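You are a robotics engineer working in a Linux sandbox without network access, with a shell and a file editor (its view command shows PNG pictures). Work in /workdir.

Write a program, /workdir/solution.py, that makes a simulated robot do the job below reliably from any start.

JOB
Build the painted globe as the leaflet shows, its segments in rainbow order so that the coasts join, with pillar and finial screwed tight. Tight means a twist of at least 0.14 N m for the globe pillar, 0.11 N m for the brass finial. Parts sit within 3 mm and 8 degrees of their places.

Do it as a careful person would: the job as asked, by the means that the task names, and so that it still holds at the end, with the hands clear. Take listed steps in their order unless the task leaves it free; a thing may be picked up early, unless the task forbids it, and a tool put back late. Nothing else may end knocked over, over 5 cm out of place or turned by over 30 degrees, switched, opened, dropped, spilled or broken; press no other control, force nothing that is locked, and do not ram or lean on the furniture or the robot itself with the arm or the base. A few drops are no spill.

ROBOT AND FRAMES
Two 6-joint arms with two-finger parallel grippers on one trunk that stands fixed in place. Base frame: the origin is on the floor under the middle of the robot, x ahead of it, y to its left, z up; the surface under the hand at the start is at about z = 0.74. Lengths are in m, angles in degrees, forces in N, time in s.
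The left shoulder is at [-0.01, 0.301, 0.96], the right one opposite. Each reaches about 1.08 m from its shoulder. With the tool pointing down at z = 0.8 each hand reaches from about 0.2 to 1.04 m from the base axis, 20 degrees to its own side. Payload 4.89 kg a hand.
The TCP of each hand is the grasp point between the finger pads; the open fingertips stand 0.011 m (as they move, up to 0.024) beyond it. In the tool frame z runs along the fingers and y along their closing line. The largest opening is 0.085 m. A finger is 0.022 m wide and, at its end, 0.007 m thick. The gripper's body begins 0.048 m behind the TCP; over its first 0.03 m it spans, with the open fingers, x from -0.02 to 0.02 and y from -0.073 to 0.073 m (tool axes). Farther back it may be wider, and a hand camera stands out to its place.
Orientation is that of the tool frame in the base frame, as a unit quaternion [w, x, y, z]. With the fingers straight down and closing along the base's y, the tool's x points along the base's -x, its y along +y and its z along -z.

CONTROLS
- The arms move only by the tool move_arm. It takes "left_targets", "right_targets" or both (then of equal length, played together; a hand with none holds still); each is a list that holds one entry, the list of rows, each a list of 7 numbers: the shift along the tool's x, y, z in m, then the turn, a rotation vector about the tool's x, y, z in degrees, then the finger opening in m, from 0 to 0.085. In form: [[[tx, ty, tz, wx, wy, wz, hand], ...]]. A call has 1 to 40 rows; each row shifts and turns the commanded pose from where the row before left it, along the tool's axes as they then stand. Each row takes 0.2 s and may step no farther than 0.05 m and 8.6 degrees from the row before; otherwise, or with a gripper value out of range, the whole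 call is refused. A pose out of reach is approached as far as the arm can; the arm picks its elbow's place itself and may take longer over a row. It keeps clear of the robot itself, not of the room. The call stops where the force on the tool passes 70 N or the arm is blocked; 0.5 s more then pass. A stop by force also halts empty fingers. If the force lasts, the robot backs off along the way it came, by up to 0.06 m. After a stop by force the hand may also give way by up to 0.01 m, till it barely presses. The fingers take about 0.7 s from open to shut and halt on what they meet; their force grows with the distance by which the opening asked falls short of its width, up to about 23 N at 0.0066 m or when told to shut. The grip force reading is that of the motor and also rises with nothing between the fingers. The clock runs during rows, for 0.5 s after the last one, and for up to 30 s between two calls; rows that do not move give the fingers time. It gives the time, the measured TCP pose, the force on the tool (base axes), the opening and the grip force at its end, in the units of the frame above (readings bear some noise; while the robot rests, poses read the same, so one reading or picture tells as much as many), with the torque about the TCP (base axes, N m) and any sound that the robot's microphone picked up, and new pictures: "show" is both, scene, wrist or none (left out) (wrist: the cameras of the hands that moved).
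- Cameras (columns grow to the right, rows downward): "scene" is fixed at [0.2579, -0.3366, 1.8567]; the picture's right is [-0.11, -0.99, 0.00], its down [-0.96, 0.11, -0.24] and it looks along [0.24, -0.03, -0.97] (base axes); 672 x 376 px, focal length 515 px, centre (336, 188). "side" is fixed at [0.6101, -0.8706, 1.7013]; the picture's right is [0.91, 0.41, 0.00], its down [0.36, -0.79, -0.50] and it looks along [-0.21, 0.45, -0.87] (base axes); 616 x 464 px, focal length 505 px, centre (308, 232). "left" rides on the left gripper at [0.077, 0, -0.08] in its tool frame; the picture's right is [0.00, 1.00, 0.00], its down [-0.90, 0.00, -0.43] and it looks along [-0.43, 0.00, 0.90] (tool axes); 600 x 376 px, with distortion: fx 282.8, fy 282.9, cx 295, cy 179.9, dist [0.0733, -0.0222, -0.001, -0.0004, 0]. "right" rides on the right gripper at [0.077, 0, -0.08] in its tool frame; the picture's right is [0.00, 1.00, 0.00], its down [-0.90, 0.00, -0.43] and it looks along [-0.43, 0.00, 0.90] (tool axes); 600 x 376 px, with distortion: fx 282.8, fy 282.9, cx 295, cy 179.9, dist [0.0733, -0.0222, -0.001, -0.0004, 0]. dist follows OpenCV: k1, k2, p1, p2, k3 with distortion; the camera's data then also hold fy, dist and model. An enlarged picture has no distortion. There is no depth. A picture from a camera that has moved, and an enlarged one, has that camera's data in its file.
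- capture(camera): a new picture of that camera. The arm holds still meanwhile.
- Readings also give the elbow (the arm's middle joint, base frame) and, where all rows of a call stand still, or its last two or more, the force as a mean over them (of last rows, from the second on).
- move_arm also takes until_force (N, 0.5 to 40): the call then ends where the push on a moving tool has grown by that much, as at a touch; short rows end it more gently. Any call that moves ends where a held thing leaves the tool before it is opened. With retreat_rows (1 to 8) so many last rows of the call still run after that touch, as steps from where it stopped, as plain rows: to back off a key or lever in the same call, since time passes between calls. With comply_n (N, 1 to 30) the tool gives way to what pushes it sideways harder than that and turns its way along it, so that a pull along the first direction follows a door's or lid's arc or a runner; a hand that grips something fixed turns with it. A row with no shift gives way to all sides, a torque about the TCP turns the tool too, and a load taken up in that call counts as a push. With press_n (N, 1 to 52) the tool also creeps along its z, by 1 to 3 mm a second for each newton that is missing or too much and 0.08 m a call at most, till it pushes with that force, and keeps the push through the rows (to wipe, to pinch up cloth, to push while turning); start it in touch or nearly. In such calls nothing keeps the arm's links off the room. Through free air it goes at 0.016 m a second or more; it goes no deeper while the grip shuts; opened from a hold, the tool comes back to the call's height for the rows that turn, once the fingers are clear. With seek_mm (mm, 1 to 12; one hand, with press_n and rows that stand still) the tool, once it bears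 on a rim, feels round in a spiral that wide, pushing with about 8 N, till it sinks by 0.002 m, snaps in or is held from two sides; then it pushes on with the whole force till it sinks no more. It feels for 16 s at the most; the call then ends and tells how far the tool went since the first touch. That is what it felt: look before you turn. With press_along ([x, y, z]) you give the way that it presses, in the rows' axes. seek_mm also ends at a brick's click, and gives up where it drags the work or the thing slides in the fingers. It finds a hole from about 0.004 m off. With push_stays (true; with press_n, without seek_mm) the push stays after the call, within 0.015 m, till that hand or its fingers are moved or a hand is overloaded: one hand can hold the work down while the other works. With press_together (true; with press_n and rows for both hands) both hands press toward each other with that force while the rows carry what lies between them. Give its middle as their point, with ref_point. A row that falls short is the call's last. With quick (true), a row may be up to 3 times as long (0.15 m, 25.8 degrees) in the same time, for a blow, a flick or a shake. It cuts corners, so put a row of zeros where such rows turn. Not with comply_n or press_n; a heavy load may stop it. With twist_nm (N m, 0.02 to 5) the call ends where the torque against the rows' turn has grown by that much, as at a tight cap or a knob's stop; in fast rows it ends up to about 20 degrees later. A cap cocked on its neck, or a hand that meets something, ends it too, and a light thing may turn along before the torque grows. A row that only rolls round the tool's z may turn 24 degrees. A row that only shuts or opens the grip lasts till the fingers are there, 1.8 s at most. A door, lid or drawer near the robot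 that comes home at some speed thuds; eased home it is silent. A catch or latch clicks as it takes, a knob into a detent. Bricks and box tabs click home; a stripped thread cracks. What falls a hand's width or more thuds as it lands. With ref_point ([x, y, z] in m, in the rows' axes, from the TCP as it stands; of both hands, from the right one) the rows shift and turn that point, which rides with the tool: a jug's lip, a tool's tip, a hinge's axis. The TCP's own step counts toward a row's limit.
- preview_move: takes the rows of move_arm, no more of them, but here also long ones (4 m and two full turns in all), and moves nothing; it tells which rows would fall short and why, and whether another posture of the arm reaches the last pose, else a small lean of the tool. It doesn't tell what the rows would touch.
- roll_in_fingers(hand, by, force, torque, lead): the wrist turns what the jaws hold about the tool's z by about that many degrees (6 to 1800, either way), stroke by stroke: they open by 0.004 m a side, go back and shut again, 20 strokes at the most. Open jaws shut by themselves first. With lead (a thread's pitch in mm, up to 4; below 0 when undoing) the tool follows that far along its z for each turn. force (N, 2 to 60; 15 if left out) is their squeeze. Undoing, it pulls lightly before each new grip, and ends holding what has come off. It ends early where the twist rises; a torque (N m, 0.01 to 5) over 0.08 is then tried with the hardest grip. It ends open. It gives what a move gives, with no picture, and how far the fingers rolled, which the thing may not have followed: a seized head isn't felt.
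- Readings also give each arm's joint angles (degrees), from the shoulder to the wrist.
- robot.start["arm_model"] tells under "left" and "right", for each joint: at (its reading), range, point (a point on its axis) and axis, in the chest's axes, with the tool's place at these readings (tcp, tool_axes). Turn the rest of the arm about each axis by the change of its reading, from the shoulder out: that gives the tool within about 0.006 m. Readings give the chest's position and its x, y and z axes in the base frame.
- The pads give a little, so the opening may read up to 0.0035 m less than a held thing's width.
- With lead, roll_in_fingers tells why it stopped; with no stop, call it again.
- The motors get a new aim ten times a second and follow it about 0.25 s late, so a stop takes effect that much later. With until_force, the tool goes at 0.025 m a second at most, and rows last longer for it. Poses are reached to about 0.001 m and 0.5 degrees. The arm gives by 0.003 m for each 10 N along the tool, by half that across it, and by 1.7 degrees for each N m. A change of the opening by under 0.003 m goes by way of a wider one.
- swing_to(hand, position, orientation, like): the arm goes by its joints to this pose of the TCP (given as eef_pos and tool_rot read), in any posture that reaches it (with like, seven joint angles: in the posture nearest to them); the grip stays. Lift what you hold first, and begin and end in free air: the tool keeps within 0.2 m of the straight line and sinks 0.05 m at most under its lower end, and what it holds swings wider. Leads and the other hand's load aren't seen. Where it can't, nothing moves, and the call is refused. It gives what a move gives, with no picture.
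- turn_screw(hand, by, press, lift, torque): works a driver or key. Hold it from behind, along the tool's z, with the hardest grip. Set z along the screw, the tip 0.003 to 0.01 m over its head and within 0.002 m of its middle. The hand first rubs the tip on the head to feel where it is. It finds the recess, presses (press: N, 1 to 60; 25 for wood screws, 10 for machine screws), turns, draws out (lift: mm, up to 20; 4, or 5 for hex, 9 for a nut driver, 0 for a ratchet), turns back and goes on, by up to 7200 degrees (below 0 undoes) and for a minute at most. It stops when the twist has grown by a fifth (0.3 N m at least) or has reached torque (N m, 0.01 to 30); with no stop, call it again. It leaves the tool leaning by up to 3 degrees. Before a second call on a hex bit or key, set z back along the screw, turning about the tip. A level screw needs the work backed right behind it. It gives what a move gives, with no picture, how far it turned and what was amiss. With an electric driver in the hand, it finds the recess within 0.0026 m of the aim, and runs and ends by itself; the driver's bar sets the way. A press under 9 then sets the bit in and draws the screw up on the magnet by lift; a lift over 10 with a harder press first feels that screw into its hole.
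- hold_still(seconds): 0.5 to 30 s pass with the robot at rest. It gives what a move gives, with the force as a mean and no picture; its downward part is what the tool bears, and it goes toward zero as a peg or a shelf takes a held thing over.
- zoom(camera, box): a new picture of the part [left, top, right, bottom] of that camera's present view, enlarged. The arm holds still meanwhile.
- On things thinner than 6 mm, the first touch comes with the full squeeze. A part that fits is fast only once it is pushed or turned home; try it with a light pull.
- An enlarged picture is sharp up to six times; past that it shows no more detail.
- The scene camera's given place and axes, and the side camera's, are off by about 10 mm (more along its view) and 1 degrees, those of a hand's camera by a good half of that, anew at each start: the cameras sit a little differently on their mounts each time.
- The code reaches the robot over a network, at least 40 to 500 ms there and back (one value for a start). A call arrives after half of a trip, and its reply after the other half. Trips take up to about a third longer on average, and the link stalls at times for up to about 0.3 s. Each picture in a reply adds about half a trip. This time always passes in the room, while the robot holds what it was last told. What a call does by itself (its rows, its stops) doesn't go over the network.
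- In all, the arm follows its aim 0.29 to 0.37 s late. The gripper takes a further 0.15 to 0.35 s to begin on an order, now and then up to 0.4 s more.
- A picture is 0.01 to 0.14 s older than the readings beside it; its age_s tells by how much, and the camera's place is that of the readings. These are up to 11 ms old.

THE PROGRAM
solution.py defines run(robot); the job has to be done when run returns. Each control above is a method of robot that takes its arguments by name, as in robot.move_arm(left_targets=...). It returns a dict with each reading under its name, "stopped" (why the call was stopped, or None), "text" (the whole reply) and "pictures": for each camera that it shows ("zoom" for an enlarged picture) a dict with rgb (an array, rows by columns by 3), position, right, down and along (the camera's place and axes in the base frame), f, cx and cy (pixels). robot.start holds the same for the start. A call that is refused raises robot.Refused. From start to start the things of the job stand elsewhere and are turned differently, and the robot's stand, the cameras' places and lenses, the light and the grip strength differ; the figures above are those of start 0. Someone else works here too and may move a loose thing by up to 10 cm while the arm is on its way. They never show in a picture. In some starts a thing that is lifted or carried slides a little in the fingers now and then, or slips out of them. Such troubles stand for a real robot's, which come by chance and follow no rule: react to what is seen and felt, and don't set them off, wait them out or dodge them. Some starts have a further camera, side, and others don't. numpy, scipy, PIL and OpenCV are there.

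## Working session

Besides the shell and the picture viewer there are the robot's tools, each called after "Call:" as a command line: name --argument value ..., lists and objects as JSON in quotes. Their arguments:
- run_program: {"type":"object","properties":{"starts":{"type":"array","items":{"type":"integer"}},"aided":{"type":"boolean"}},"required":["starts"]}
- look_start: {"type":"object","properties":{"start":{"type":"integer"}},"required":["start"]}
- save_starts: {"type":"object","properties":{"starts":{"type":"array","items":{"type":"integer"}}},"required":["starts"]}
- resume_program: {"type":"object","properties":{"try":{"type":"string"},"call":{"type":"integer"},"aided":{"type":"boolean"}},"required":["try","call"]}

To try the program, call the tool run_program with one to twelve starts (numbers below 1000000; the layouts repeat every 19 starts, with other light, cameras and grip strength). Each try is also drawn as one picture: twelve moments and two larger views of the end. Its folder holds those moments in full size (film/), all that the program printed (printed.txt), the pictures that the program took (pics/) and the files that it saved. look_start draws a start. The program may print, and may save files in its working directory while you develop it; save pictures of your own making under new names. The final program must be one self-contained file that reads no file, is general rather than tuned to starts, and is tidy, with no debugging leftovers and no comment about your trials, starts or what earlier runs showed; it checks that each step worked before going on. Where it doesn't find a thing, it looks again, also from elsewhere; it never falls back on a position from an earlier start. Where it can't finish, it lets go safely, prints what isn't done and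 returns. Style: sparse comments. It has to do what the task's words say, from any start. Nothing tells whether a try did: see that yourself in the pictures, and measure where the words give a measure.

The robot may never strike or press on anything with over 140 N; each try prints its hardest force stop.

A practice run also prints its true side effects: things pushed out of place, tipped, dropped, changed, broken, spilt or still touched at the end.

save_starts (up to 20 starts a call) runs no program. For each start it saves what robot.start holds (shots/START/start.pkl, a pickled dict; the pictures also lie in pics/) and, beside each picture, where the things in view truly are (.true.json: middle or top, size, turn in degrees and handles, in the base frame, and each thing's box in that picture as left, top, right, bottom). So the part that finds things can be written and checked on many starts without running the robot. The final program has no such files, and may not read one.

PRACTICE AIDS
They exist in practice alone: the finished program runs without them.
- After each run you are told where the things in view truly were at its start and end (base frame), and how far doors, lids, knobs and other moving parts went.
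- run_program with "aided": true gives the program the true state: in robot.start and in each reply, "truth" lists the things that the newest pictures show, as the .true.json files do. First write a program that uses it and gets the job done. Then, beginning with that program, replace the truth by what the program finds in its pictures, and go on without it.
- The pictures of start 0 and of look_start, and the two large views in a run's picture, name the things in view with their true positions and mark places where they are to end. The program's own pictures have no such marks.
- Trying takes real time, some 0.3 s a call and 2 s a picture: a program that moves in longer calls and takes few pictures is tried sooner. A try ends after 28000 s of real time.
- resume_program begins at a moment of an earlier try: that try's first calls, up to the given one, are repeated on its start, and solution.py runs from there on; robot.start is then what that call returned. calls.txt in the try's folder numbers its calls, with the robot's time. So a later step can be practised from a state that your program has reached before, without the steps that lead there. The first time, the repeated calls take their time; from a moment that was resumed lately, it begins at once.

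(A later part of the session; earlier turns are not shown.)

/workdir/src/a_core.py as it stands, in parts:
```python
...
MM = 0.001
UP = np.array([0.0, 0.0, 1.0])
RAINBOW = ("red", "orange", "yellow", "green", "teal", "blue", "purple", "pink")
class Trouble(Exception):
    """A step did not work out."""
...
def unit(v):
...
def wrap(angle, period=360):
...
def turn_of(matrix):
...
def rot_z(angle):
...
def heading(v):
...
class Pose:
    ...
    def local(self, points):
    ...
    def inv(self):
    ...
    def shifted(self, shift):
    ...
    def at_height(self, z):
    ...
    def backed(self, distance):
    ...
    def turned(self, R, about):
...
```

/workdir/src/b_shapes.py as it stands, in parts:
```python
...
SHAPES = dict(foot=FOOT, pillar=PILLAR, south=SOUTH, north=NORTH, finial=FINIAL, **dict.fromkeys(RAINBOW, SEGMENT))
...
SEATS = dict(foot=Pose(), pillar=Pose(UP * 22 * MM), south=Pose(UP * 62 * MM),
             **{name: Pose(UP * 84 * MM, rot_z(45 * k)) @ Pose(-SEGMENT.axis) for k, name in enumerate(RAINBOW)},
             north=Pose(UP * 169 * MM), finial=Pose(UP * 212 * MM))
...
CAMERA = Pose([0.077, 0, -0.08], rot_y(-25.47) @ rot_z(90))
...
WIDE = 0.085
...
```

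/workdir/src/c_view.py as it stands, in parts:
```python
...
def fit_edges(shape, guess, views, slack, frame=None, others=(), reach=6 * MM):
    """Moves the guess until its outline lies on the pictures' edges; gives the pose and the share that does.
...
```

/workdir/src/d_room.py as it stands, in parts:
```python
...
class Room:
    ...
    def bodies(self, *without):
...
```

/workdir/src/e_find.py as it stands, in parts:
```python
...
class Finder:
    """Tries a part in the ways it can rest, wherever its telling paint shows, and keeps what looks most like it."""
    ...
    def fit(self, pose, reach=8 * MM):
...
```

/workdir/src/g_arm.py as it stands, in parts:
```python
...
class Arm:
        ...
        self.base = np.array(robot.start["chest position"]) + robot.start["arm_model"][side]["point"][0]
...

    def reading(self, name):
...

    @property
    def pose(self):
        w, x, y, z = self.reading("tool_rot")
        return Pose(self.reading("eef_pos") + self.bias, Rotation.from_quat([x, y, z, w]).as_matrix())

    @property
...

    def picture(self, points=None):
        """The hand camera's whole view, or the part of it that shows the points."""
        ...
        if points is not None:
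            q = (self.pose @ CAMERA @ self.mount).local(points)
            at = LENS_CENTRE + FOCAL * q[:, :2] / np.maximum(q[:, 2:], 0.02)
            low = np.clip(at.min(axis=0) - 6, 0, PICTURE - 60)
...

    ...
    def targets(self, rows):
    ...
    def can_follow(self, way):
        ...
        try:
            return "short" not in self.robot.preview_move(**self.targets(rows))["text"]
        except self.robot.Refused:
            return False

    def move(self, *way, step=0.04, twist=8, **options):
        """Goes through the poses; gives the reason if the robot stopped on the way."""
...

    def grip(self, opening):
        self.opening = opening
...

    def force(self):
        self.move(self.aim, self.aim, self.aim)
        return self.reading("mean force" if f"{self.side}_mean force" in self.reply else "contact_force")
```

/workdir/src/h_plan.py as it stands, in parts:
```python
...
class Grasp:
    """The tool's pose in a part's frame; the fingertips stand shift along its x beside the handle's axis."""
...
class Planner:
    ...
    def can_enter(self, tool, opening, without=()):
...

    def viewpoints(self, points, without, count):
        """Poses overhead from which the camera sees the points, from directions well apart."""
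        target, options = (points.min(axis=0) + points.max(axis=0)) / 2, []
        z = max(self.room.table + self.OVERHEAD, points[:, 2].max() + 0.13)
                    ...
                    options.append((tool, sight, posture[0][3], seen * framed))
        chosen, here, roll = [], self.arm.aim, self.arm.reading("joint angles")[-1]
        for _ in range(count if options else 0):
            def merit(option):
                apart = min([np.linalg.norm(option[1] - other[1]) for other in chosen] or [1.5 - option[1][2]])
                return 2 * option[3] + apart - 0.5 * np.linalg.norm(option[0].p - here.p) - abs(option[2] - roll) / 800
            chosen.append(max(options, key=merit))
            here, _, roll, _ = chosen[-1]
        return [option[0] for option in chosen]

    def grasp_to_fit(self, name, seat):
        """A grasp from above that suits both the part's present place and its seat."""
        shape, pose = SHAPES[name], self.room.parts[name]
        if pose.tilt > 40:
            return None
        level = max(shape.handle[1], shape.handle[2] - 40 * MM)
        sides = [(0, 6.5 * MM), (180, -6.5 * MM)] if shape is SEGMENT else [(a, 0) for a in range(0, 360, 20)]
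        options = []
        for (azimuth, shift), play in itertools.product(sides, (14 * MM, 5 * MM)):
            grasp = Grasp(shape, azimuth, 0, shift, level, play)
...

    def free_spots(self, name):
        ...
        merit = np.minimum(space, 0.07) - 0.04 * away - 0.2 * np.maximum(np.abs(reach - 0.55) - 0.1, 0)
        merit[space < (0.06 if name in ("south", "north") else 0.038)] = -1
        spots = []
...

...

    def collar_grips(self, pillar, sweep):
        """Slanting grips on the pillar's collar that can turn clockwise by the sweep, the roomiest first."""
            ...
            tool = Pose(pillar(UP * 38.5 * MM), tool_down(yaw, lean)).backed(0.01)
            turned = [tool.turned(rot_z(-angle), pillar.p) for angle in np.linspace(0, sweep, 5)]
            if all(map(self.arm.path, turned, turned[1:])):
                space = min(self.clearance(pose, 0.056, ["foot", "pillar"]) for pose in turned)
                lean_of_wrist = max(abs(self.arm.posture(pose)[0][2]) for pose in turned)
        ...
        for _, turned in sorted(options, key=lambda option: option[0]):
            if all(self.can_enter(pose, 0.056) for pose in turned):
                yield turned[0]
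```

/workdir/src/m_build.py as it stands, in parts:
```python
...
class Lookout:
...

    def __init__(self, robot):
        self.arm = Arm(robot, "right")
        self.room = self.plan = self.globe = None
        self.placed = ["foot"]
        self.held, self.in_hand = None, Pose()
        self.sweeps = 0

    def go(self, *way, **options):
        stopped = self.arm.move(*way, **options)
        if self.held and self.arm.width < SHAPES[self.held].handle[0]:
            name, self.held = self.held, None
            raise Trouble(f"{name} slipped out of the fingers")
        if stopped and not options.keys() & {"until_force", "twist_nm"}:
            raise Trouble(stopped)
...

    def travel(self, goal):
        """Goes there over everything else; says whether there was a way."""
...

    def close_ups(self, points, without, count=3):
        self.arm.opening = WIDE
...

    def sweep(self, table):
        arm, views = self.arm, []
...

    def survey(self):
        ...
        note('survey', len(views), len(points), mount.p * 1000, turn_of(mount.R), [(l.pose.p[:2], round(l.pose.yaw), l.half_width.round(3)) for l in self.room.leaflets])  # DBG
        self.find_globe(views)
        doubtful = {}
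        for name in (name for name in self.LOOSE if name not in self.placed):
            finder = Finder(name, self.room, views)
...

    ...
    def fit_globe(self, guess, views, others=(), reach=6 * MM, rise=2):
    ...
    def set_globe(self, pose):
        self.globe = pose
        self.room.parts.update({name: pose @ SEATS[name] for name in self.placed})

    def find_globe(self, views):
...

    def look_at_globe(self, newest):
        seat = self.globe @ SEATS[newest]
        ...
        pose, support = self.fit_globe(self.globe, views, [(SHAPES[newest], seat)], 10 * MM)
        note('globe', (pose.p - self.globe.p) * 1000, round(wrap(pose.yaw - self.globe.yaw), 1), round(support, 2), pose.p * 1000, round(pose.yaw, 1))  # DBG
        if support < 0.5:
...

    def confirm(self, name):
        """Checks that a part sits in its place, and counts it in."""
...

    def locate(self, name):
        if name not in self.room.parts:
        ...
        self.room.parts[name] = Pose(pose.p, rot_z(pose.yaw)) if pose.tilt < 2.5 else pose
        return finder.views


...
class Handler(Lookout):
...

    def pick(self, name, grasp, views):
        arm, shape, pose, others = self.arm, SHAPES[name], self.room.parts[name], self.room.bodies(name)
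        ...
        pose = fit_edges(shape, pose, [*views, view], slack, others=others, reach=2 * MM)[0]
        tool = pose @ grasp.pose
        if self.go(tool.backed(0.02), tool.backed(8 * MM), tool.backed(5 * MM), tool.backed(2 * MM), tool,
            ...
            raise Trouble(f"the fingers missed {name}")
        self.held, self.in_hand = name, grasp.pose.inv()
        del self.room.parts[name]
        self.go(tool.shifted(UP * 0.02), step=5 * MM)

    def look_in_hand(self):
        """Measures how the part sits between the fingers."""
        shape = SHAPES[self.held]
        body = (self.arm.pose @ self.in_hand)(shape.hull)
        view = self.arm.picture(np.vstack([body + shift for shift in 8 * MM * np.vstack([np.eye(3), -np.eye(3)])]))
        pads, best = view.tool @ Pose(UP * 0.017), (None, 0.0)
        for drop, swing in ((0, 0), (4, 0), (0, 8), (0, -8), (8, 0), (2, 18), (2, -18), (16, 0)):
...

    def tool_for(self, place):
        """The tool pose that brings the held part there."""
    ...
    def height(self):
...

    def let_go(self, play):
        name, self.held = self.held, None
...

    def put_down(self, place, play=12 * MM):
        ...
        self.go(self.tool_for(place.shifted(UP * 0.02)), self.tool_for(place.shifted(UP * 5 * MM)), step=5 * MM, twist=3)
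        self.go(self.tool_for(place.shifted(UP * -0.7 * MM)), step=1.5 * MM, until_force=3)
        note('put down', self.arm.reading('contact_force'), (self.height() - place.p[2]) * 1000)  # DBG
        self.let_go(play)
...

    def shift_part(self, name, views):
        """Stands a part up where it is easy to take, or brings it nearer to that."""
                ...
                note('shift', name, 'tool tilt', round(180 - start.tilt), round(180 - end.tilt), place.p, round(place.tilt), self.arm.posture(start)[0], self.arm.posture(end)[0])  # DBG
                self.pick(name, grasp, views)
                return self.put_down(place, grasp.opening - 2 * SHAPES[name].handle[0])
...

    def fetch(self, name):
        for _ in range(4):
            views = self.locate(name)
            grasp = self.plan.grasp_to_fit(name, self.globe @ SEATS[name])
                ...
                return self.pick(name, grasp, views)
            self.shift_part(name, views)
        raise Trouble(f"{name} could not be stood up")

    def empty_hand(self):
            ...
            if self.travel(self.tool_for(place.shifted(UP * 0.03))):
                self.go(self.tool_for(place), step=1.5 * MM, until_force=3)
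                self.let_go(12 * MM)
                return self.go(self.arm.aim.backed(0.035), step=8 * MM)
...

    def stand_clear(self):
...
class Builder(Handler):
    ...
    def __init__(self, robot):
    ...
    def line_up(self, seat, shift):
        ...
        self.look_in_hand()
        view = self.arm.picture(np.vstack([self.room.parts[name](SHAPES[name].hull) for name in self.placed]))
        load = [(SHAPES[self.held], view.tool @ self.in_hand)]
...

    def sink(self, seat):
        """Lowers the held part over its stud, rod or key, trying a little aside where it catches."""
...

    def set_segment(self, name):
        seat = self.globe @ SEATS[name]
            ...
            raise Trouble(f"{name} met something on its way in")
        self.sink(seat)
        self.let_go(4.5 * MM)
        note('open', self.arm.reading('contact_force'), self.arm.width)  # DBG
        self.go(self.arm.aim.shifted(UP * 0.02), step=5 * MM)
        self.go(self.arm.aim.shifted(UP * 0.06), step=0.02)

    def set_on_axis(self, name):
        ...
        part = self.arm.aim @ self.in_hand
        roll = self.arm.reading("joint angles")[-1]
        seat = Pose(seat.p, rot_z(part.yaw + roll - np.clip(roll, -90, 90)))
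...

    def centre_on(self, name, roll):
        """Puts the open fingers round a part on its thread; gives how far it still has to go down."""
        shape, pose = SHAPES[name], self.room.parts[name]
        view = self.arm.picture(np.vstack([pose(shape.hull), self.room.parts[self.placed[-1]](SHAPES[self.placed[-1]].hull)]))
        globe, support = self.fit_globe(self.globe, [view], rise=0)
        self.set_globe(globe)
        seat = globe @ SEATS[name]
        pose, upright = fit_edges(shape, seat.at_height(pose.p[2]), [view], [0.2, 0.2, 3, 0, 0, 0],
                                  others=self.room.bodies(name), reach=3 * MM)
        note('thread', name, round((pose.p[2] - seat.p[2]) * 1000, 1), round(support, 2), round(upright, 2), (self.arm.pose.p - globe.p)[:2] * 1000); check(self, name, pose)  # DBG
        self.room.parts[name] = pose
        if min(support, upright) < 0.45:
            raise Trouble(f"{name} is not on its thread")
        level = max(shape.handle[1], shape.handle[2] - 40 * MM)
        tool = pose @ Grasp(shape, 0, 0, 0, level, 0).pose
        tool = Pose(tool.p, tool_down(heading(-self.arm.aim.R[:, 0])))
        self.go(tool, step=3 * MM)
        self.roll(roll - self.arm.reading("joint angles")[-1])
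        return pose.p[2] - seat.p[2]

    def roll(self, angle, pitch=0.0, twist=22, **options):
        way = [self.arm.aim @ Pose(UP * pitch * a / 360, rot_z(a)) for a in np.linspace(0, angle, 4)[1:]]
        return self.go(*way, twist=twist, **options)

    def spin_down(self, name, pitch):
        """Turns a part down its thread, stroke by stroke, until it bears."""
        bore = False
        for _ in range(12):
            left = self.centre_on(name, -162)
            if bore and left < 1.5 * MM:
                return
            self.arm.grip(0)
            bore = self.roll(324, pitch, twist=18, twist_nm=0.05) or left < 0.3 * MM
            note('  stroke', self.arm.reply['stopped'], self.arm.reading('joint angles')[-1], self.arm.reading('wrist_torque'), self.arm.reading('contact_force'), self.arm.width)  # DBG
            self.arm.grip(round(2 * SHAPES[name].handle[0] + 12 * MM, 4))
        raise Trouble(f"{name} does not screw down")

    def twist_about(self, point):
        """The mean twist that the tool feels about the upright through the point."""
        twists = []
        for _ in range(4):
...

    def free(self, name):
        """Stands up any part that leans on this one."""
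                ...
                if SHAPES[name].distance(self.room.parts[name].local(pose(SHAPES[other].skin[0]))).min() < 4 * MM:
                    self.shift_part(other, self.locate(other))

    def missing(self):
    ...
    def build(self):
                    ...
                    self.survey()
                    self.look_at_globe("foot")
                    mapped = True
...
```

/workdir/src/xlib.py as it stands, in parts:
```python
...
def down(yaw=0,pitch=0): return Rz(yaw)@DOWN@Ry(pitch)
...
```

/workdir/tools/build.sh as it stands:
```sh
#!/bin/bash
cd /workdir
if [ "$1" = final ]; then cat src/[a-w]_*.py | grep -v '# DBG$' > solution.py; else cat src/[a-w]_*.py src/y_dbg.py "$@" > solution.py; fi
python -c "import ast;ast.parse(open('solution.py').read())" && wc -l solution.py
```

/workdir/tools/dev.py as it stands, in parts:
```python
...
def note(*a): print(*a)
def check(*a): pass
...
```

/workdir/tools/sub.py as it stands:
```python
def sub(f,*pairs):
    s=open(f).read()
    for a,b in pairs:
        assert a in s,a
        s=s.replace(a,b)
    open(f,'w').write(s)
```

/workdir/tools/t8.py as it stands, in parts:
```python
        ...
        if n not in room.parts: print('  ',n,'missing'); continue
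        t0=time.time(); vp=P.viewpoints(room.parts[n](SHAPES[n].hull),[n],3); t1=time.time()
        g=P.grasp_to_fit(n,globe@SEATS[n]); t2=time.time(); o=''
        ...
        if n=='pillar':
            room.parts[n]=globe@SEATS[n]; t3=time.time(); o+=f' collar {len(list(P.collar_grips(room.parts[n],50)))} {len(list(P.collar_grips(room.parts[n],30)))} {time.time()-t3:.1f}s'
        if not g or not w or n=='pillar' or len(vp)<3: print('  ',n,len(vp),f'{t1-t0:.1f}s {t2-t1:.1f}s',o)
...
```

```bash
cd /workdir; python - <<'E'
exec(open('tools/sub.py').read())
import re
def between(f,a,b,new):
    s=open(f).read(); i=s.index(a); j=s.index(b,i); open(f,'w').write(s[:i]+new+s[j:])
open('tools/sub.py','a').write('''def between(f,a,b,new):
    s=open(f).read(); i=s.index(a); j=s.index(b,i); open(f,'w').write(s[:i]+new+s[j:])
''')
sub('src/g_arm.py',
('''            return "short" not in self.robot.preview_move(**self.targets(rows))["text"]
''','''            t = self.robot.preview_move(**self.targets(rows))["text"]  # DBG
            if "short" in t: note('PREVIEW', len(rows), t[:200], self.aim.p, way[-1].p)  # DBG
            return "short" not in t  # DBG
            return "short" not in self.robot.preview_move(**self.targets(rows))["text"]
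'''),
('''    def grip(self, opening):''','''    def press(self, depth, force):
        """Creeps down by about the depth, or until the tool bears with that force."""
        rows = [np.zeros(6)] * min(int(depth / (force * self.CREEP)) + 2, 40)
        before = self.pose
        self.reply = self.robot.move_arm(**self.targets(rows), press_n=force, press_along=(-UP @ before.R).tolist())
        self.aim = self.aim.shifted(UP * (self.pose.p[2] - before.p[2] - self.GIVE * max(self.mean_force()[2], 0)))
        if self.reply["stopped"]:
            self.aim, self.doubt = self.pose, 4.0

    def grip(self, opening):'''),
('''    def force(self):
        self.move(self.aim, self.aim, self.aim)
''','''    def mean_force(self):
'''),
('''-61

''','''-61
    # For each newton: how far a pressing tool creeps in a row, and how far the arm gives.
    CREEP, GIVE = 0.37 * MM, 0.3 * MM

'''))
between('src/h_plan.py','    def viewpoints','        target, options','''    def viewpoints(self, points, without, taken):
        """Poses overhead from which the camera sees the points, from directions well apart from the views taken."""
''')
between('src/h_plan.py','        chosen, here, roll','    def grasp_to_fit','''
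        def merit(option):
            tool, sight, roll, seen = option
            apart = min([np.linalg.norm(sight - unit(view.pose.p - target)) for view in taken] or [1.5 - sight[2]])
            return 2 * seen + apart - np.linalg.norm(tool.p - self.arm.aim.p) / 2 - abs(roll - self.arm.roll) / 800

        while options:
            best = max(options, key=merit)[0]
            yield best
            options = [option for option in options if np.linalg.norm(option[0].p - best.p) > 0.05]

''')
sub('src/g_arm.py',('''    def picture(self, points''','''    @property
    def roll(self):
        return self.reading("joint angles")[-1]

    def picture(self, points'''))
sub('src/h_plan.py',
('''        merit[space < (0.06''','''        merit -= 0.4 * np.maximum(0.22 - np.linalg.norm(room.ground - room.parts["foot"].p, axis=-1), 0)
        merit[space < (0.06'''),
('def collar_grips(self, pillar, sweep):','def collar_grips(self, sweep, without=()):'),
('''        options = []
        for yaw, lean in itertools.product(range(0, 360, 15), (-60, 42)):''','''        pillar, options = self.room.parts["pillar"], []
        for yaw, lean in itertools.product(range(0, 360, 8), (-60, 42)):'''),
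('np.linspace(0, sweep, 5)','np.linspace(0, sweep, 3)'),
('["foot", "pillar"]) for','["foot", "pillar", *without]) for'),
('self.can_enter(pose, 0.056) for','self.can_enter(pose, 0.056, without) for'))
f='src/m_build.py'
s=open(f).read().replace('self.arm.reading("joint angles")[-1]','self.arm.roll'); open(f,'w').write(s)
between(f,'    def close_ups','    def sweep','''    def close_ups(self, points, without):
        self.arm.opening, views = WIDE, []
        for tool in itertools.islice(self.plan.viewpoints(points, without, views), 10):
            if self.travel(tool):
                views.append(self.arm.picture(points, 0.012))
            if len(views) == 3:
                break
        return views

''')
sub('src/g_arm.py',('def picture(self, points=None):','def picture(self, points=None, margin=0.0):'),
('''            q = (self.pose @ CAMERA @ self.mount).local(points)
''','''            points = np.vstack([points + shift for shift in margin * np.vstack([np.eye(3), -np.eye(3)])])
            q = (self.pose @ CAMERA @ self.mount).local(points)
'''))
sub(f,('''        body = (self.arm.pose @ self.in_hand)(shape.hull)
        view = self.arm.picture(np.vstack([body + shift for shift in 8 * MM * np.vstack([np.eye(3), -np.eye(3)])]))
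''','''        view = self.arm.picture((self.arm.pose @ self.in_hand)(shape.hull), 8 * MM)
'''),
('''        self.held, self.in_hand = None, Pose()
''','''        self.held, self.in_hand = None, Pose()
        self.started = None
'''),
('''        self.find_globe(views)
        doubtful = {}
        for name in (name for name in self.LOOSE if name not in self.placed):''','''        if self.started:
            self.room.parts[self.started] = before[self.started]
        self.find_globe(views)
        doubtful = {}
        for name in [name for name in self.LOOSE if name not in self.room.parts]:'''),
('''    def go(self, *way, **options):
        stopped = self.arm.move(*way, **options)
        if self.held and self.arm.width < SHAPES[self.held].handle[0]:
            name, self.held = self.held, None
            raise Trouble(f"{name} slipped out of the fingers")
        if stopped and not options.keys() & {"until_force", "twist_nm"}:''','''    def check_hold(self):
        if self.held and self.arm.width < SHAPES[self.held].handle[0]:
            name, self.held = self.held, None
            raise Trouble(f"{name} slipped out of the fingers")

    def go(self, *way, **options):
        stopped = self.arm.move(*way, **options)
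        self.check_hold()
        if stopped and "until_force" not in options:'''),
('''        self.globe = pose
        self.room.parts.update(''','''        if self.started:
            self.room.parts[self.started] = pose @ self.globe.inv() @ self.room.parts[self.started]
        self.globe = pose
        self.room.parts.update('''))
between(f,'    def look_at_globe','        note(\'globe\'','''    def globe_points(self):
        names = self.placed + [self.started] * bool(self.started)
        return np.vstack([self.room.parts[name](SHAPES[name].hull) for name in names])

    def look_at_globe(self):
        views = self.close_ups(self.globe_points(), [self.started, *self.placed])
        pose, support = self.fit_globe(self.globe, views, reach=10 * MM)
''')
between(f,'    def confirm','    def locate','''    def inspect(self):
        """Measures the part last left on the globe; says whether it sits in its place."""
        name, views = self.started, self.look_at_globe()
        shape, seat, finder = SHAPES[name], self.globe @ SEATS[name], Finder(name, self.room, views)
        guesses = [self.room.parts[name]] + [seat.shifted(UP * z) for z in (0, 5 * MM, 9 * MM)]
        pose, support = max((finder.fit(guess, 5 * MM) for guess in guesses), key=lambda fit: fit[1])
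        off = seat.inv() @ pose
        note('inspect', name, off.p * 1000, turn_of(off.R), round(support, 2)); check(self, name, pose)  # DBG
        if support < 0.5:
            self.started = None
            raise Trouble(f"{name} is not on the globe")
        self.room.parts[name] = pose
        return np.linalg.norm(off(shape.middle) - shape.middle) < 2.4 * MM and off.tilt < 4

''')
between(f,'    def pick','        tool = pose @ grasp.pose','''    def pick(self, name, grasp):
        arm, shape, guess = self.arm, SHAPES[name], self.room.parts[name]
        arm.opening = grasp.opening
        if not self.travel((guess @ grasp.pose).backed(0.035)):
            raise Trouble(f"there is no way to {name}")
        slack = [1.2, 1.2, 0.4, *[0.5 * (guess.tilt > 1)] * 2, 1.5]
        pose, support = fit_edges(shape, guess, [arm.picture(guess(shape.hull))], slack,
                                  others=self.room.bodies(name), reach=4 * MM)
        note('hover', name, (pose.p - guess.p) * 1000, round(support, 2), 'lean', grasp.lean, 'contact', round(grasp.contact, 4), grasp.opening)  # DBG
        if support < 0.45:
            raise Trouble(f"{name} has been moved")
''')
sub(f,('''        self.held, self.in_hand = name, grasp.pose.inv()
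''','''        self.held, self.in_hand = name, grasp.pose.inv()
        self.started = None if self.started == name else self.started
'''),
('''    def let_go(self, play):''','''    def lower(self, z, force=3):
        """Lowers the held part gently to that height, or until it rests; gives how far it stays above."""
        for _ in range(4):
            before = self.height()
            self.arm.press(before - z + 2 * MM, force)
            self.check_hold()
            if self.height() < z + MM or self.height() > before - 0.7 * MM:
                break
        return self.height() - z

    def let_go(self, play):'''),
('''        self.go(self.tool_for(place.shifted(UP * -0.7 * MM)), step=1.5 * MM, until_force=3)
''','''        self.lower(place.p[2], 1.5)
'''),
('def shift_part(self, name, views):','def shift_part(self, name):'),('self.pick(name, grasp, views)','self.pick(name, grasp)'),
('views = self.locate(name)','self.locate(name)'),('self.shift_part(name, views)','self.shift_part(name)'),
('''        return finder.views
''',''),
('''                self.go(self.tool_for(place), step=1.5 * MM, until_force=3)
''','''                self.lower(place.p[2], 2)
'''),
('''    def __init__(self, robot):
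        super().__init__(robot)
        self.started = None

''',''),
('np.vstack([self.room.parts[name](SHAPES[name].hull) for name in self.placed]))','self.globe_points())'),
('''        self.let_go(4.5 * MM)
''','''        self.started = name
        self.let_go(4.5 * MM)
'''),
('''        self.sink(seat)
        self.let_go(12 * MM)
''','''        self.sink(seat)
        self.started = name
        self.let_go(12 * MM)
'''),
('self.look_at_globe("foot")','self.look_at_globe()'),
('''                    self.shift_part(other, self.locate(other))''','''                    self.locate(other)
                    self.shift_part(other)'''))
between(f,'    def sink','    def set_segment','''    def settle(self, seat, shift):
        """Poses are reached with some scatter, so this comes down again until the part is well centred."""
        for _ in range(6):
            tool = Pose(seat(shift) - self.arm.pose.R @ self.in_hand.p, self.arm.aim.R)
            self.go(tool.shifted(UP * MM), tool, step=3 * MM)
            if np.linalg.norm((self.arm.pose.p - tool.p)[:2]) < 0.45 * MM:
                break

    def sink(self, seat):
        """Lowers the held part over its stud, rod or key, trying a little aside where it catches."""
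        entry, thread = self.ENTRY[self.held]
        for attempt, nudge in enumerate(self.NUDGES):
            if attempt:
                self.look_in_hand()
            self.settle(seat, nudge + UP * (entry + 3 * MM))
            left = self.lower(seat.p[2] + thread, 4)
            note('sink', attempt, round((left + thread) * 1000, 1), self.arm.mean_force(), self.arm.reply['stopped'], seat.local((self.arm.pose @ self.in_hand).p)[:2] * 1000)  # DBG
            if left < 2 * MM:
                return self.lower(self.height() - 2 * MM, 1)
            self.go(self.arm.aim.shifted(UP * (entry + 5 * MM - left - thread)), step=5 * MM)
        raise Trouble(f"{self.held} does not go into its place")

''')
between(f,'    def centre_on','    def free(','''    def centre_on(self, name, roll):
        """Puts the open fingers round a part on its thread; gives how far it still has to go down."""
        shape, view = SHAPES[name], self.arm.picture(self.globe_points())
        globe, support = self.fit_globe(self.globe, [view], rise=0)
        seat = globe @ SEATS[name]
        pose, upright = fit_edges(shape, seat.at_height(self.room.parts[name].p[2]), [view], [0.3, 0.3, 3, 0, 0, 0],
                                  others=self.room.bodies(name), reach=3 * MM)
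        note('thread', name, round((pose.p[2] - seat.p[2]) * 1000, 1), round(support, 2), round(upright, 2), (self.arm.pose.p - globe.p)[:2] * 1000, (pose.p - globe.p)[:2] * 1000); check(self, name, pose)  # DBG
        if min(support, upright) < 0.45:
            raise Trouble(f"{name} is not on its thread")
        self.set_globe(globe)
        self.room.parts[name] = pose
        self.go(self.grip_from_above(name), step=5 * MM)
        self.roll(roll - self.arm.roll)
        return pose.p[2] - seat.p[2]

    def grip_from_above(self, name):
        shape = SHAPES[name]
        grasp = Grasp(shape, heading(-self.arm.aim.R[:, 0]), 0, 0, max(shape.handle[1], shape.handle[2] - 40 * MM), 0)
        return Pose(self.room.parts[name].p) @ grasp.pose

    def roll(self, angle, pitch=0.0, twist=22):
        self.go(*[self.arm.aim @ Pose(UP * pitch * a / 360, rot_z(a)) for a in np.linspace(0, angle, 4)[1:]], twist=twist)

    def spin_down(self, name, pitch, squeeze):
        """Turns a part down its thread until it sinks no more, with a grip that slips before it is tight."""
        width, lefts = 2 * SHAPES[name].handle[0], [np.inf]
        self.arm.opening = round(width + 12 * MM, 4)
        if np.linalg.norm(self.arm.aim.p - self.grip_from_above(name).p) > 0.02:
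            above = self.grip_from_above(name).backed(0.035)
            if not any(self.travel(above @ Pose(R=rot_z(angle))) for angle in (0, 90, -90)):
                raise Trouble(f"there is no way to {name}")
        for _ in range(14):
            lefts.append(self.centre_on(name, -162))
            if lefts[-1] < 2.2 * MM and lefts[-2] - lefts[-1] < 0.45 * pitch:
                return
            self.arm.grip(width - squeeze)
            self.roll(324, pitch, twist=18)
            note('  stroke', self.arm.reading('wrist_torque'), self.arm.reading('contact_force'), self.arm.width, self.arm.reading('finger_force'))  # DBG
            self.arm.grip(round(width + 12 * MM, 4))
        raise Trouble(f"{name} does not screw down")

    def turn_tight(self, sweep, step, wanted):
        """Turns the gripped part clockwise, step by step, until the tool feels the wanted twist at rest."""
        arm, axis = self.arm, self.globe.p
        for _ in range(int(sweep / step)):
            self.go(arm.aim.turned(rot_z(-step), axis), twist=1.5)
            twists = []
            while len(twists) < 5 and np.mean(twists or [wanted]) > wanted - 0.03:
                twists.append((arm.reading("wrist_torque") + np.cross(arm.pose.p - axis, arm.mean_force()))[2])
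                self.go(arm.aim)
            note('  twist', np.array(twists), arm.width, arm.mean_force())  # DBG
            if np.mean(twists) > wanted:
                return True
        return False

    def make_room_at_collar(self):
        """Moves the part that keeps the hand from the pillar's collar."""
        tall = [name for name in self.room.parts if name in (*RAINBOW, "south")]
        tall.sort(key=lambda name: np.linalg.norm(self.room.parts[name].p - self.globe.p))
        name = next((name for name in tall if any(self.plan.collar_grips(16, [name]))), tall[0])
        self.locate(name)
        self.shift_part(name)

    def screw_pillar(self):
        """The rod is too thin to carry the twist, so the last turn is made by the wooden collar."""
        arm = self.arm
        self.spin_down("pillar", 1.25 * MM, 8 * MM)
        for _ in range(5):
            self.stand_clear()
            self.inspect()
            self.room.parts["pillar"], arm.opening = self.globe @ SEATS["pillar"], 0.056
            grips = ((tool, sweep) for sweep in (32, 16) for tool in self.plan.collar_grips(sweep))
            tool, sweep = next((grip for grip in grips if self.travel(grip[0].backed(0.035))), (None, 0))
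            note('collar', tool and round(tool.tilt), sweep)  # DBG
            if not tool:
                self.make_room_at_collar()
                continue
            tight = False
            if not self.go(tool, step=5 * MM, until_force=8):
                arm.grip(0)
                tight = self.turn_tight(sweep, 4, 0.19)
                arm.grip(0.056)
            self.go(arm.aim.backed(0.035), step=0.01)
            if tight:
                return
        raise Trouble("the pillar does not get tight")

    def screw_finial(self):
        self.spin_down("finial", MM, 2 * MM)
        self.centre_on("finial", -60)
        self.arm.grip(0)
        tight = self.turn_tight(150, 2.5, 0.15)
        self.arm.grip(0.036)
        if not tight:
            raise Trouble("the finial does not get tight")

    def add(self, name):
        screw = {"pillar": self.screw_pillar, "finial": self.screw_finial}.get(name)
        if not (self.started == name and (self.inspect() or screw)):
            if self.started:
                self.take_back(name)
            else:
                self.free(name)
                self.fetch(name)
            (self.set_segment if name in RAINBOW else self.set_on_axis)(name)
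        if screw:
            screw()
        self.stand_clear()
        if not self.inspect():
            raise Trouble(f"{name} does not sit in its place")
        self.placed.append(name)
        self.started = None
        # The rainbow starts on the key that leaves the last gap facing the robot.
        keys = self.room.parts["south"].yaw if name == "south" else None
        self.set_globe(self.globe if keys is None else Pose(self.globe.p, rot_z(225 + wrap(keys, 45))))

    def take_back(self, name):
        grasp = self.plan.grasp_to_fit(name, self.globe @ SEATS[name])
        if not grasp:
            raise Trouble(f"{name} cannot be taken off the globe again")
        self.pick(name, grasp)

''')
E
sed -i 's/vp=P.viewpoints(room.parts\[n\](SHAPES\[n\].hull),\[n\],3)/vp=list(itertools.islice(P.viewpoints(room.parts[n](SHAPES[n].hull),[n],[]),3))/; s/P.collar_grips(room.parts\[n\],50)/P.collar_grips(32)/; s/P.collar_grips(room.parts\[n\],30)/P.collar_grips(16)/' tools/t8.py
export OMP_NUM_THREADS=1 OPENBLAS_NUM_THREADS=1
python tools/t8.py runs/013_start{39,41,42,43,45,46} > /tmp/a.txt 2>&1 &
python tools/t8.py runs/013_start{47,48,50,54,55,57} > /tmp/b.txt 2>&1; wait; cat /tmp/a.txt /tmp/b.txt | grep -E 'collar|rror|runs/' | paste - - ; tools/build.sh
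```

```text
runs/013_start39 1 [ 0.5  -0.24  0.74]	   pillar 3 0.1s 0.1s open 0.022 route True collar 1 3 0.6s
runs/013_start41 3 [ 0.59 -0.36  0.74]	   pillar 3 0.1s 0.1s open 0.022 route True collar 1 3 0.6s
runs/013_start42 4 [ 0.5  -0.25  0.74]	   pillar 3 0.1s 0.1s open 0.022 route True collar 7 13 0.8s
runs/013_start43 5 [ 0.5  -0.35  0.74]	   pillar 3 0.1s 0.1s open 0.022 route True collar 0 4 0.6s
runs/013_start45 7 [ 0.56 -0.25  0.74]	   pillar 3 0.1s 0.1s open 0.022 route True collar 3 8 0.7s
runs/013_start46 8 [ 0.5  -0.35  0.74]	   pillar 3 0.1s 0.1s open 0.022 route True collar 2 4 0.7s
runs/013_start47 9 [ 0.58 -0.29  0.74]	   pillar 3 0.1s 0.1s open 0.022 route True collar 5 9 0.7s
runs/013_start48 10 [ 0.5  -0.25  0.74]	   pillar 3 0.1s 0.1s open 0.022 route True collar 1 6 0.8s
runs/013_start50 12 [ 0.55 -0.35  0.74]	   pillar 3 0.1s 0.2s open 0.022 route True collar 0 3 0.6s
runs/013_start54 16 [ 0.59 -0.43  0.74]	   pillar 3 0.1s 0.1s open 0.022 route True collar 3 6 0.6s
runs/013_start55 17 [ 0.5  -0.4   0.74]	   pillar 3 0.1s 0.1s open 0.022 route True collar 5 9 0.8s
runs/013_start57 0 [ 0.54 -0.27  0.74]	   pillar 3 0.1s 0.1s open 0.022 route True collar 11 15 0.9s
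1637 solution.py
```

Call:
run_program --starts '[2,11,42,13]' --aided true

```text
start 2: the program ran to its end; ended at 1364 s after 640 calls; force stops 0; side effects: none; picture: runs/018_start2/film.png
truly, at the start (base frame, m): weighted globe foot middle [0.497, -0.25, 0.757], turned -90.0 degrees; south cap middle [0.406, -0.116, 0.793], turned -93.0 degrees; red globe segment middle [0.557, 0.108, 0.79], turned -17.0 degrees; orange globe segment middle [0.558, -0.526, 0.799], turned -96.0 degrees; yellow globe segment middle [0.491, -0.649, 0.79], turned 56.0 degrees; green globe segment middle [0.421, 0.113, 0.79], turned -120.0 degrees; teal globe segment middle [0.603, -0.212, 0.79], turned -1.0 degrees; blue globe segment middle [0.558, -0.122, 0.79], turned -71.0 degrees; purple globe segment middle [0.793, -0.02, 0.79], turned 101.0 degrees; pink globe segment middle [0.647, -0.581, 0.79], turned 60.0 degrees; north cap middle [0.407, -0.381, 0.761], turned -90.0 degrees; globe pillar middle [0.51, -0.394, 0.84], turned -25.0 degrees; brass finial middle [0.404, -0.27, 0.754], turned -6.0 degrees; drying board middle [0.497, -0.5, 0.749], turned -90.0 degrees; drying board middle [0.497, 0.0, 0.749], turned -90.0 degrees; black spacer middle [0.427, 0.18, 0.744], turned -180.0 degrees
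truly, at the end (base frame, m): weighted globe foot middle [0.501, -0.25, 0.757], turned -102.0 degrees; south cap middle [0.612, -0.391, 0.793], turned -105.0 degrees; red globe segment middle [0.557, 0.108, 0.79], turned -17.0 degrees; orange globe segment middle [0.558, -0.526, 0.799], turned -96.0 degrees; yellow globe segment middle [0.491, -0.649, 0.79], turned 56.0 degrees; green globe segment middle [0.421, 0.113, 0.79], turned -120.0 degrees; teal globe segment middle [0.603, -0.212, 0.79], turned -1.0 degrees; blue globe segment middle [0.558, -0.122, 0.79], turned -71.0 degrees; purple globe segment middle [0.793, -0.02, 0.79], turned 101.0 degrees; pink globe segment middle [0.647, -0.581, 0.79], turned 60.0 degrees; north cap middle [0.407, -0.381, 0.761], turned -90.0 degrees; globe pillar middle [0.501, -0.25, 0.862], turned -45.0 degrees; brass finial middle [0.404, -0.27, 0.754], turned -6.0 degrees; leaflet middle [0.772, -0.291, 0.873], turned -89.0 degrees; drying board middle [0.497, -0.5, 0.749], turned -90.0 degrees; red hill wheel middle [0.497, 0.48, 0.748], turned -146.0 degrees
Looking again: the pillar does not get tight
Looking again: south does not go into its place
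Looking again: south does not go into its place
Not done: south, red, orange, yellow, green, teal, blue, purple, pink, north, finial

start 11: the program ran to its end; ended at 1199 s after 444 calls; force stops 0; side effects: none; picture: runs/018_start11/film.png
truly, at the start (base frame, m): weighted globe foot middle [0.454, -0.264, 0.757], turned -95.0 degrees; south cap middle [0.34, -0.119, 0.793], turned -87.0 degrees; red globe segment middle [0.368, 0.102, 0.79], turned 89.0 degrees; orange globe segment middle [0.625, -0.596, 0.79], turned 73.0 degrees; yellow globe segment middle [0.507, -0.405, 0.79], turned -75.0 degrees; green globe segment middle [0.542, -0.127, 0.79], turned -176.0 degrees; teal globe segment middle [0.393, -0.613, 0.79], turned -179.0 degrees; blue globe segment middle [0.561, 0.086, 0.79], turned -34.0 degrees; purple globe segment middle [0.512, -0.036, 0.799], turned -81.0 degrees; pink globe segment middle [0.414, -0.398, 0.79], turned -124.0 degrees; north cap middle [0.309, -0.271, 0.761], turned -93.0 degrees; globe pillar middle [0.442, -0.131, 0.84], turned -59.0 degrees; brass finial middle [0.564, -0.332, 0.754], turned 83.0 degrees; drying board middle [0.441, -0.003, 0.749], turned -90.0 degrees; leaflet middle [0.757, -0.27, 0.873], turned -96.0 degrees; drying board middle [0.447, -0.5, 0.749], turned -90.0 degrees
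truly, at the end (base frame, m): weighted globe foot middle [0.458, -0.262, 0.757], turned -141.0 degrees; south cap middle [0.494, -0.612, 0.793], turned -135.0 degrees; red globe segment middle [0.368, 0.102, 0.79], turned 89.0 degrees; orange globe segment middle [0.625, -0.596, 0.79], turned 73.0 degrees; yellow globe segment middle [0.507, -0.405, 0.79], turned -75.0 degrees; green globe segment middle [0.542, -0.127, 0.79], turned -176.0 degrees; teal globe segment middle [0.393, -0.613, 0.79], turned -179.0 degrees; blue globe segment middle [0.561, 0.086, 0.79], turned -34.0 degrees; purple globe segment middle [0.512, -0.036, 0.799], turned -81.0 degrees; pink globe segment middle [0.414, -0.398, 0.79], turned -124.0 degrees; north cap middle [0.309, -0.271, 0.761], turned -93.0 degrees; globe pillar middle [0.458, -0.262, 0.862], turned -99.0 degrees; brass finial middle [0.564, -0.332, 0.754], turned 83.0 degrees; drying board middle [0.447, -0.5, 0.749], turned -90.0 degrees; red hill wheel middle [0.447, 0.48, 0.748], turned -146.0 degrees; large thumb nut middle [0.347, 0.35, 0.747], turned 180.0 degrees
Looking again: pillar has been moved
Looking again: south does not go into its place
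Looking again: south does not go into its place
Not done: south, red, orange, yellow, green, teal, blue, purple, pink, north, finial

start 42: the program ran to its end; ended at 1505 s after 510 calls; force stops 0; side effects: none; picture: runs/018_start42/film.png
truly, at the start (base frame, m): weighted globe foot middle [0.497, -0.25, 0.757], turned -90.0 degrees; south cap middle [0.383, -0.114, 0.793], turned 94.0 degrees; red globe segment middle [0.503, 0.112, 0.771], turned 158.0 degrees; orange globe segment middle [0.579, -0.469, 0.799], turned -88.0 degrees; yellow globe segment middle [0.304, -0.588, 0.79], turned -59.0 degrees; green globe segment middle [0.608, -0.325, 0.79], turned 101.0 degrees; teal globe segment middle [0.638, -0.596, 0.79], turned -107.0 degrees; blue globe segment middle [0.388, 0.102, 0.79], turned 174.0 degrees; purple globe segment middle [0.726, 0.041, 0.79], turned -150.0 degrees; pink globe segment middle [0.486, -0.593, 0.79], turned -58.0 degrees; north cap middle [0.397, -0.37, 0.761], turned -90.0 degrees; globe pillar middle [0.391, -0.219, 0.84], turned -152.0 degrees; brass finial middle [0.399, -0.589, 0.754], turned -85.0 degrees; drying board middle [0.497, 0.0, 0.749], turned -90.0 degrees; drying board middle [0.492, -0.489, 0.749], turned -91.0 degrees; green tree wheel middle [0.512, 0.2, 0.748], turned -163.0 degrees
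truly, at the end (base frame, m): weighted globe foot middle [0.504, -0.247, 0.757], turned -132.0 degrees; south cap middle [0.687, -0.384, 0.793], turned 69.0 degrees; red globe segment middle [0.503, 0.112, 0.771], turned 158.0 degrees; orange globe segment middle [0.579, -0.469, 0.799], turned -88.0 degrees; yellow globe segment middle [0.304, -0.588, 0.79], turned -59.0 degrees; green globe segment middle [0.608, -0.325, 0.79], turned 101.0 degrees; teal globe segment middle [0.638, -0.596, 0.79], turned -107.0 degrees; blue globe segment middle [0.388, 0.102, 0.79], turned 174.0 degrees; purple globe segment middle [0.726, 0.041, 0.79], turned -150.0 degrees; pink globe segment middle [0.486, -0.593, 0.79], turned -58.0 degrees; north cap middle [0.397, -0.37, 0.761], turned -90.0 degrees; globe pillar middle [0.504, -0.247, 0.862], turned 174.0 degrees; brass finial middle [0.399, -0.589, 0.754], turned -85.0 degrees; leaflet middle [0.824, -0.263, 0.873], turned -75.0 degrees; drying board middle [0.492, -0.489, 0.749], turned -91.0 degrees; large thumb nut middle [0.397, 0.35, 0.747], turned 180.0 degrees
Looking again: south does not go into its place
Looking again: south does not go into its place
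Looking again: south does not go into its place
Not done: south, red, orange, yellow, green, teal, blue, purple, pink, north, finial

start 13: the program ran to its end; ended at 384 s after 243 calls; force stops 0; side effects: none; picture: runs/018_start13/film.png
truly, at the start (base frame, m): weighted globe foot middle [0.606, -0.261, 0.757], turned 67.0 degrees; south cap middle [0.43, -0.18, 0.793], turned -78.0 degrees; red globe segment middle [0.449, 0.059, 0.79], turned -162.0 degrees; orange globe segment middle [0.513, -0.669, 0.79], turned -164.0 degrees; yellow globe segment middle [0.445, -0.301, 0.79], turned -169.0 degrees; green globe segment middle [0.641, -0.121, 0.79], turned 93.0 degrees; teal globe segment middle [0.686, -0.573, 0.799], turned 24.0 degrees; blue globe segment middle [0.782, -0.03, 0.79], turned -60.0 degrees; purple globe segment middle [0.549, 0.045, 0.79], turned -125.0 degrees; pink globe segment middle [0.443, -0.576, 0.799], turned 29.0 degrees; north cap middle [0.443, -0.427, 0.761], turned -96.0 degrees; globe pillar middle [0.574, -0.466, 0.84], turned -71.0 degrees; brass finial middle [0.6, -0.409, 0.754], turned -76.0 degrees; drying board middle [0.547, -0.55, 0.749], turned -90.0 degrees; drying board middle [0.547, -0.05, 0.749], turned -90.0 degrees; black spacer middle [0.477, 0.13, 0.744], turned -180.0 degrees
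truly, at the end (base frame, m): weighted globe foot middle [0.606, -0.261, 0.757], turned 67.0 degrees; south cap middle [0.43, -0.18, 0.793], turned -78.0 degrees; red globe segment middle [0.449, 0.059, 0.79], turned -162.0 degrees; orange globe segment middle [0.513, -0.669, 0.79], turned -164.0 degrees; yellow globe segment middle [0.445, -0.301, 0.79], turned -169.0 degrees; green globe segment middle [0.641, -0.121, 0.79], turned 93.0 degrees; teal globe segment middle [0.686, -0.573, 0.799], turned 24.0 degrees; blue globe segment middle [0.782, -0.03, 0.79], turned -60.0 degrees; purple globe segment middle [0.549, 0.045, 0.79], turned -125.0 degrees; pink globe segment middle [0.443, -0.576, 0.799], turned 29.0 degrees; north cap middle [0.443, -0.427, 0.761], turned -96.0 degrees; globe pillar middle [0.574, -0.466, 0.84], turned -68.0 degrees; brass finial middle [0.6, -0.409, 0.754], turned -76.0 degrees; drying board middle [0.547, -0.55, 0.749], turned -90.0 degrees; leaflet middle [0.869, -0.325, 0.873], turned -80.0 degrees; red hill wheel middle [0.547, 0.43, 0.748], turned -146.0 degrees
Looking again: pillar has been moved
Looking again: the fingers met something at pillar
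Looking again: the fingers met something at pillar
Not done: pillar, south, red, orange, yellow, green, teal, blue, purple, pink, north, finial
```

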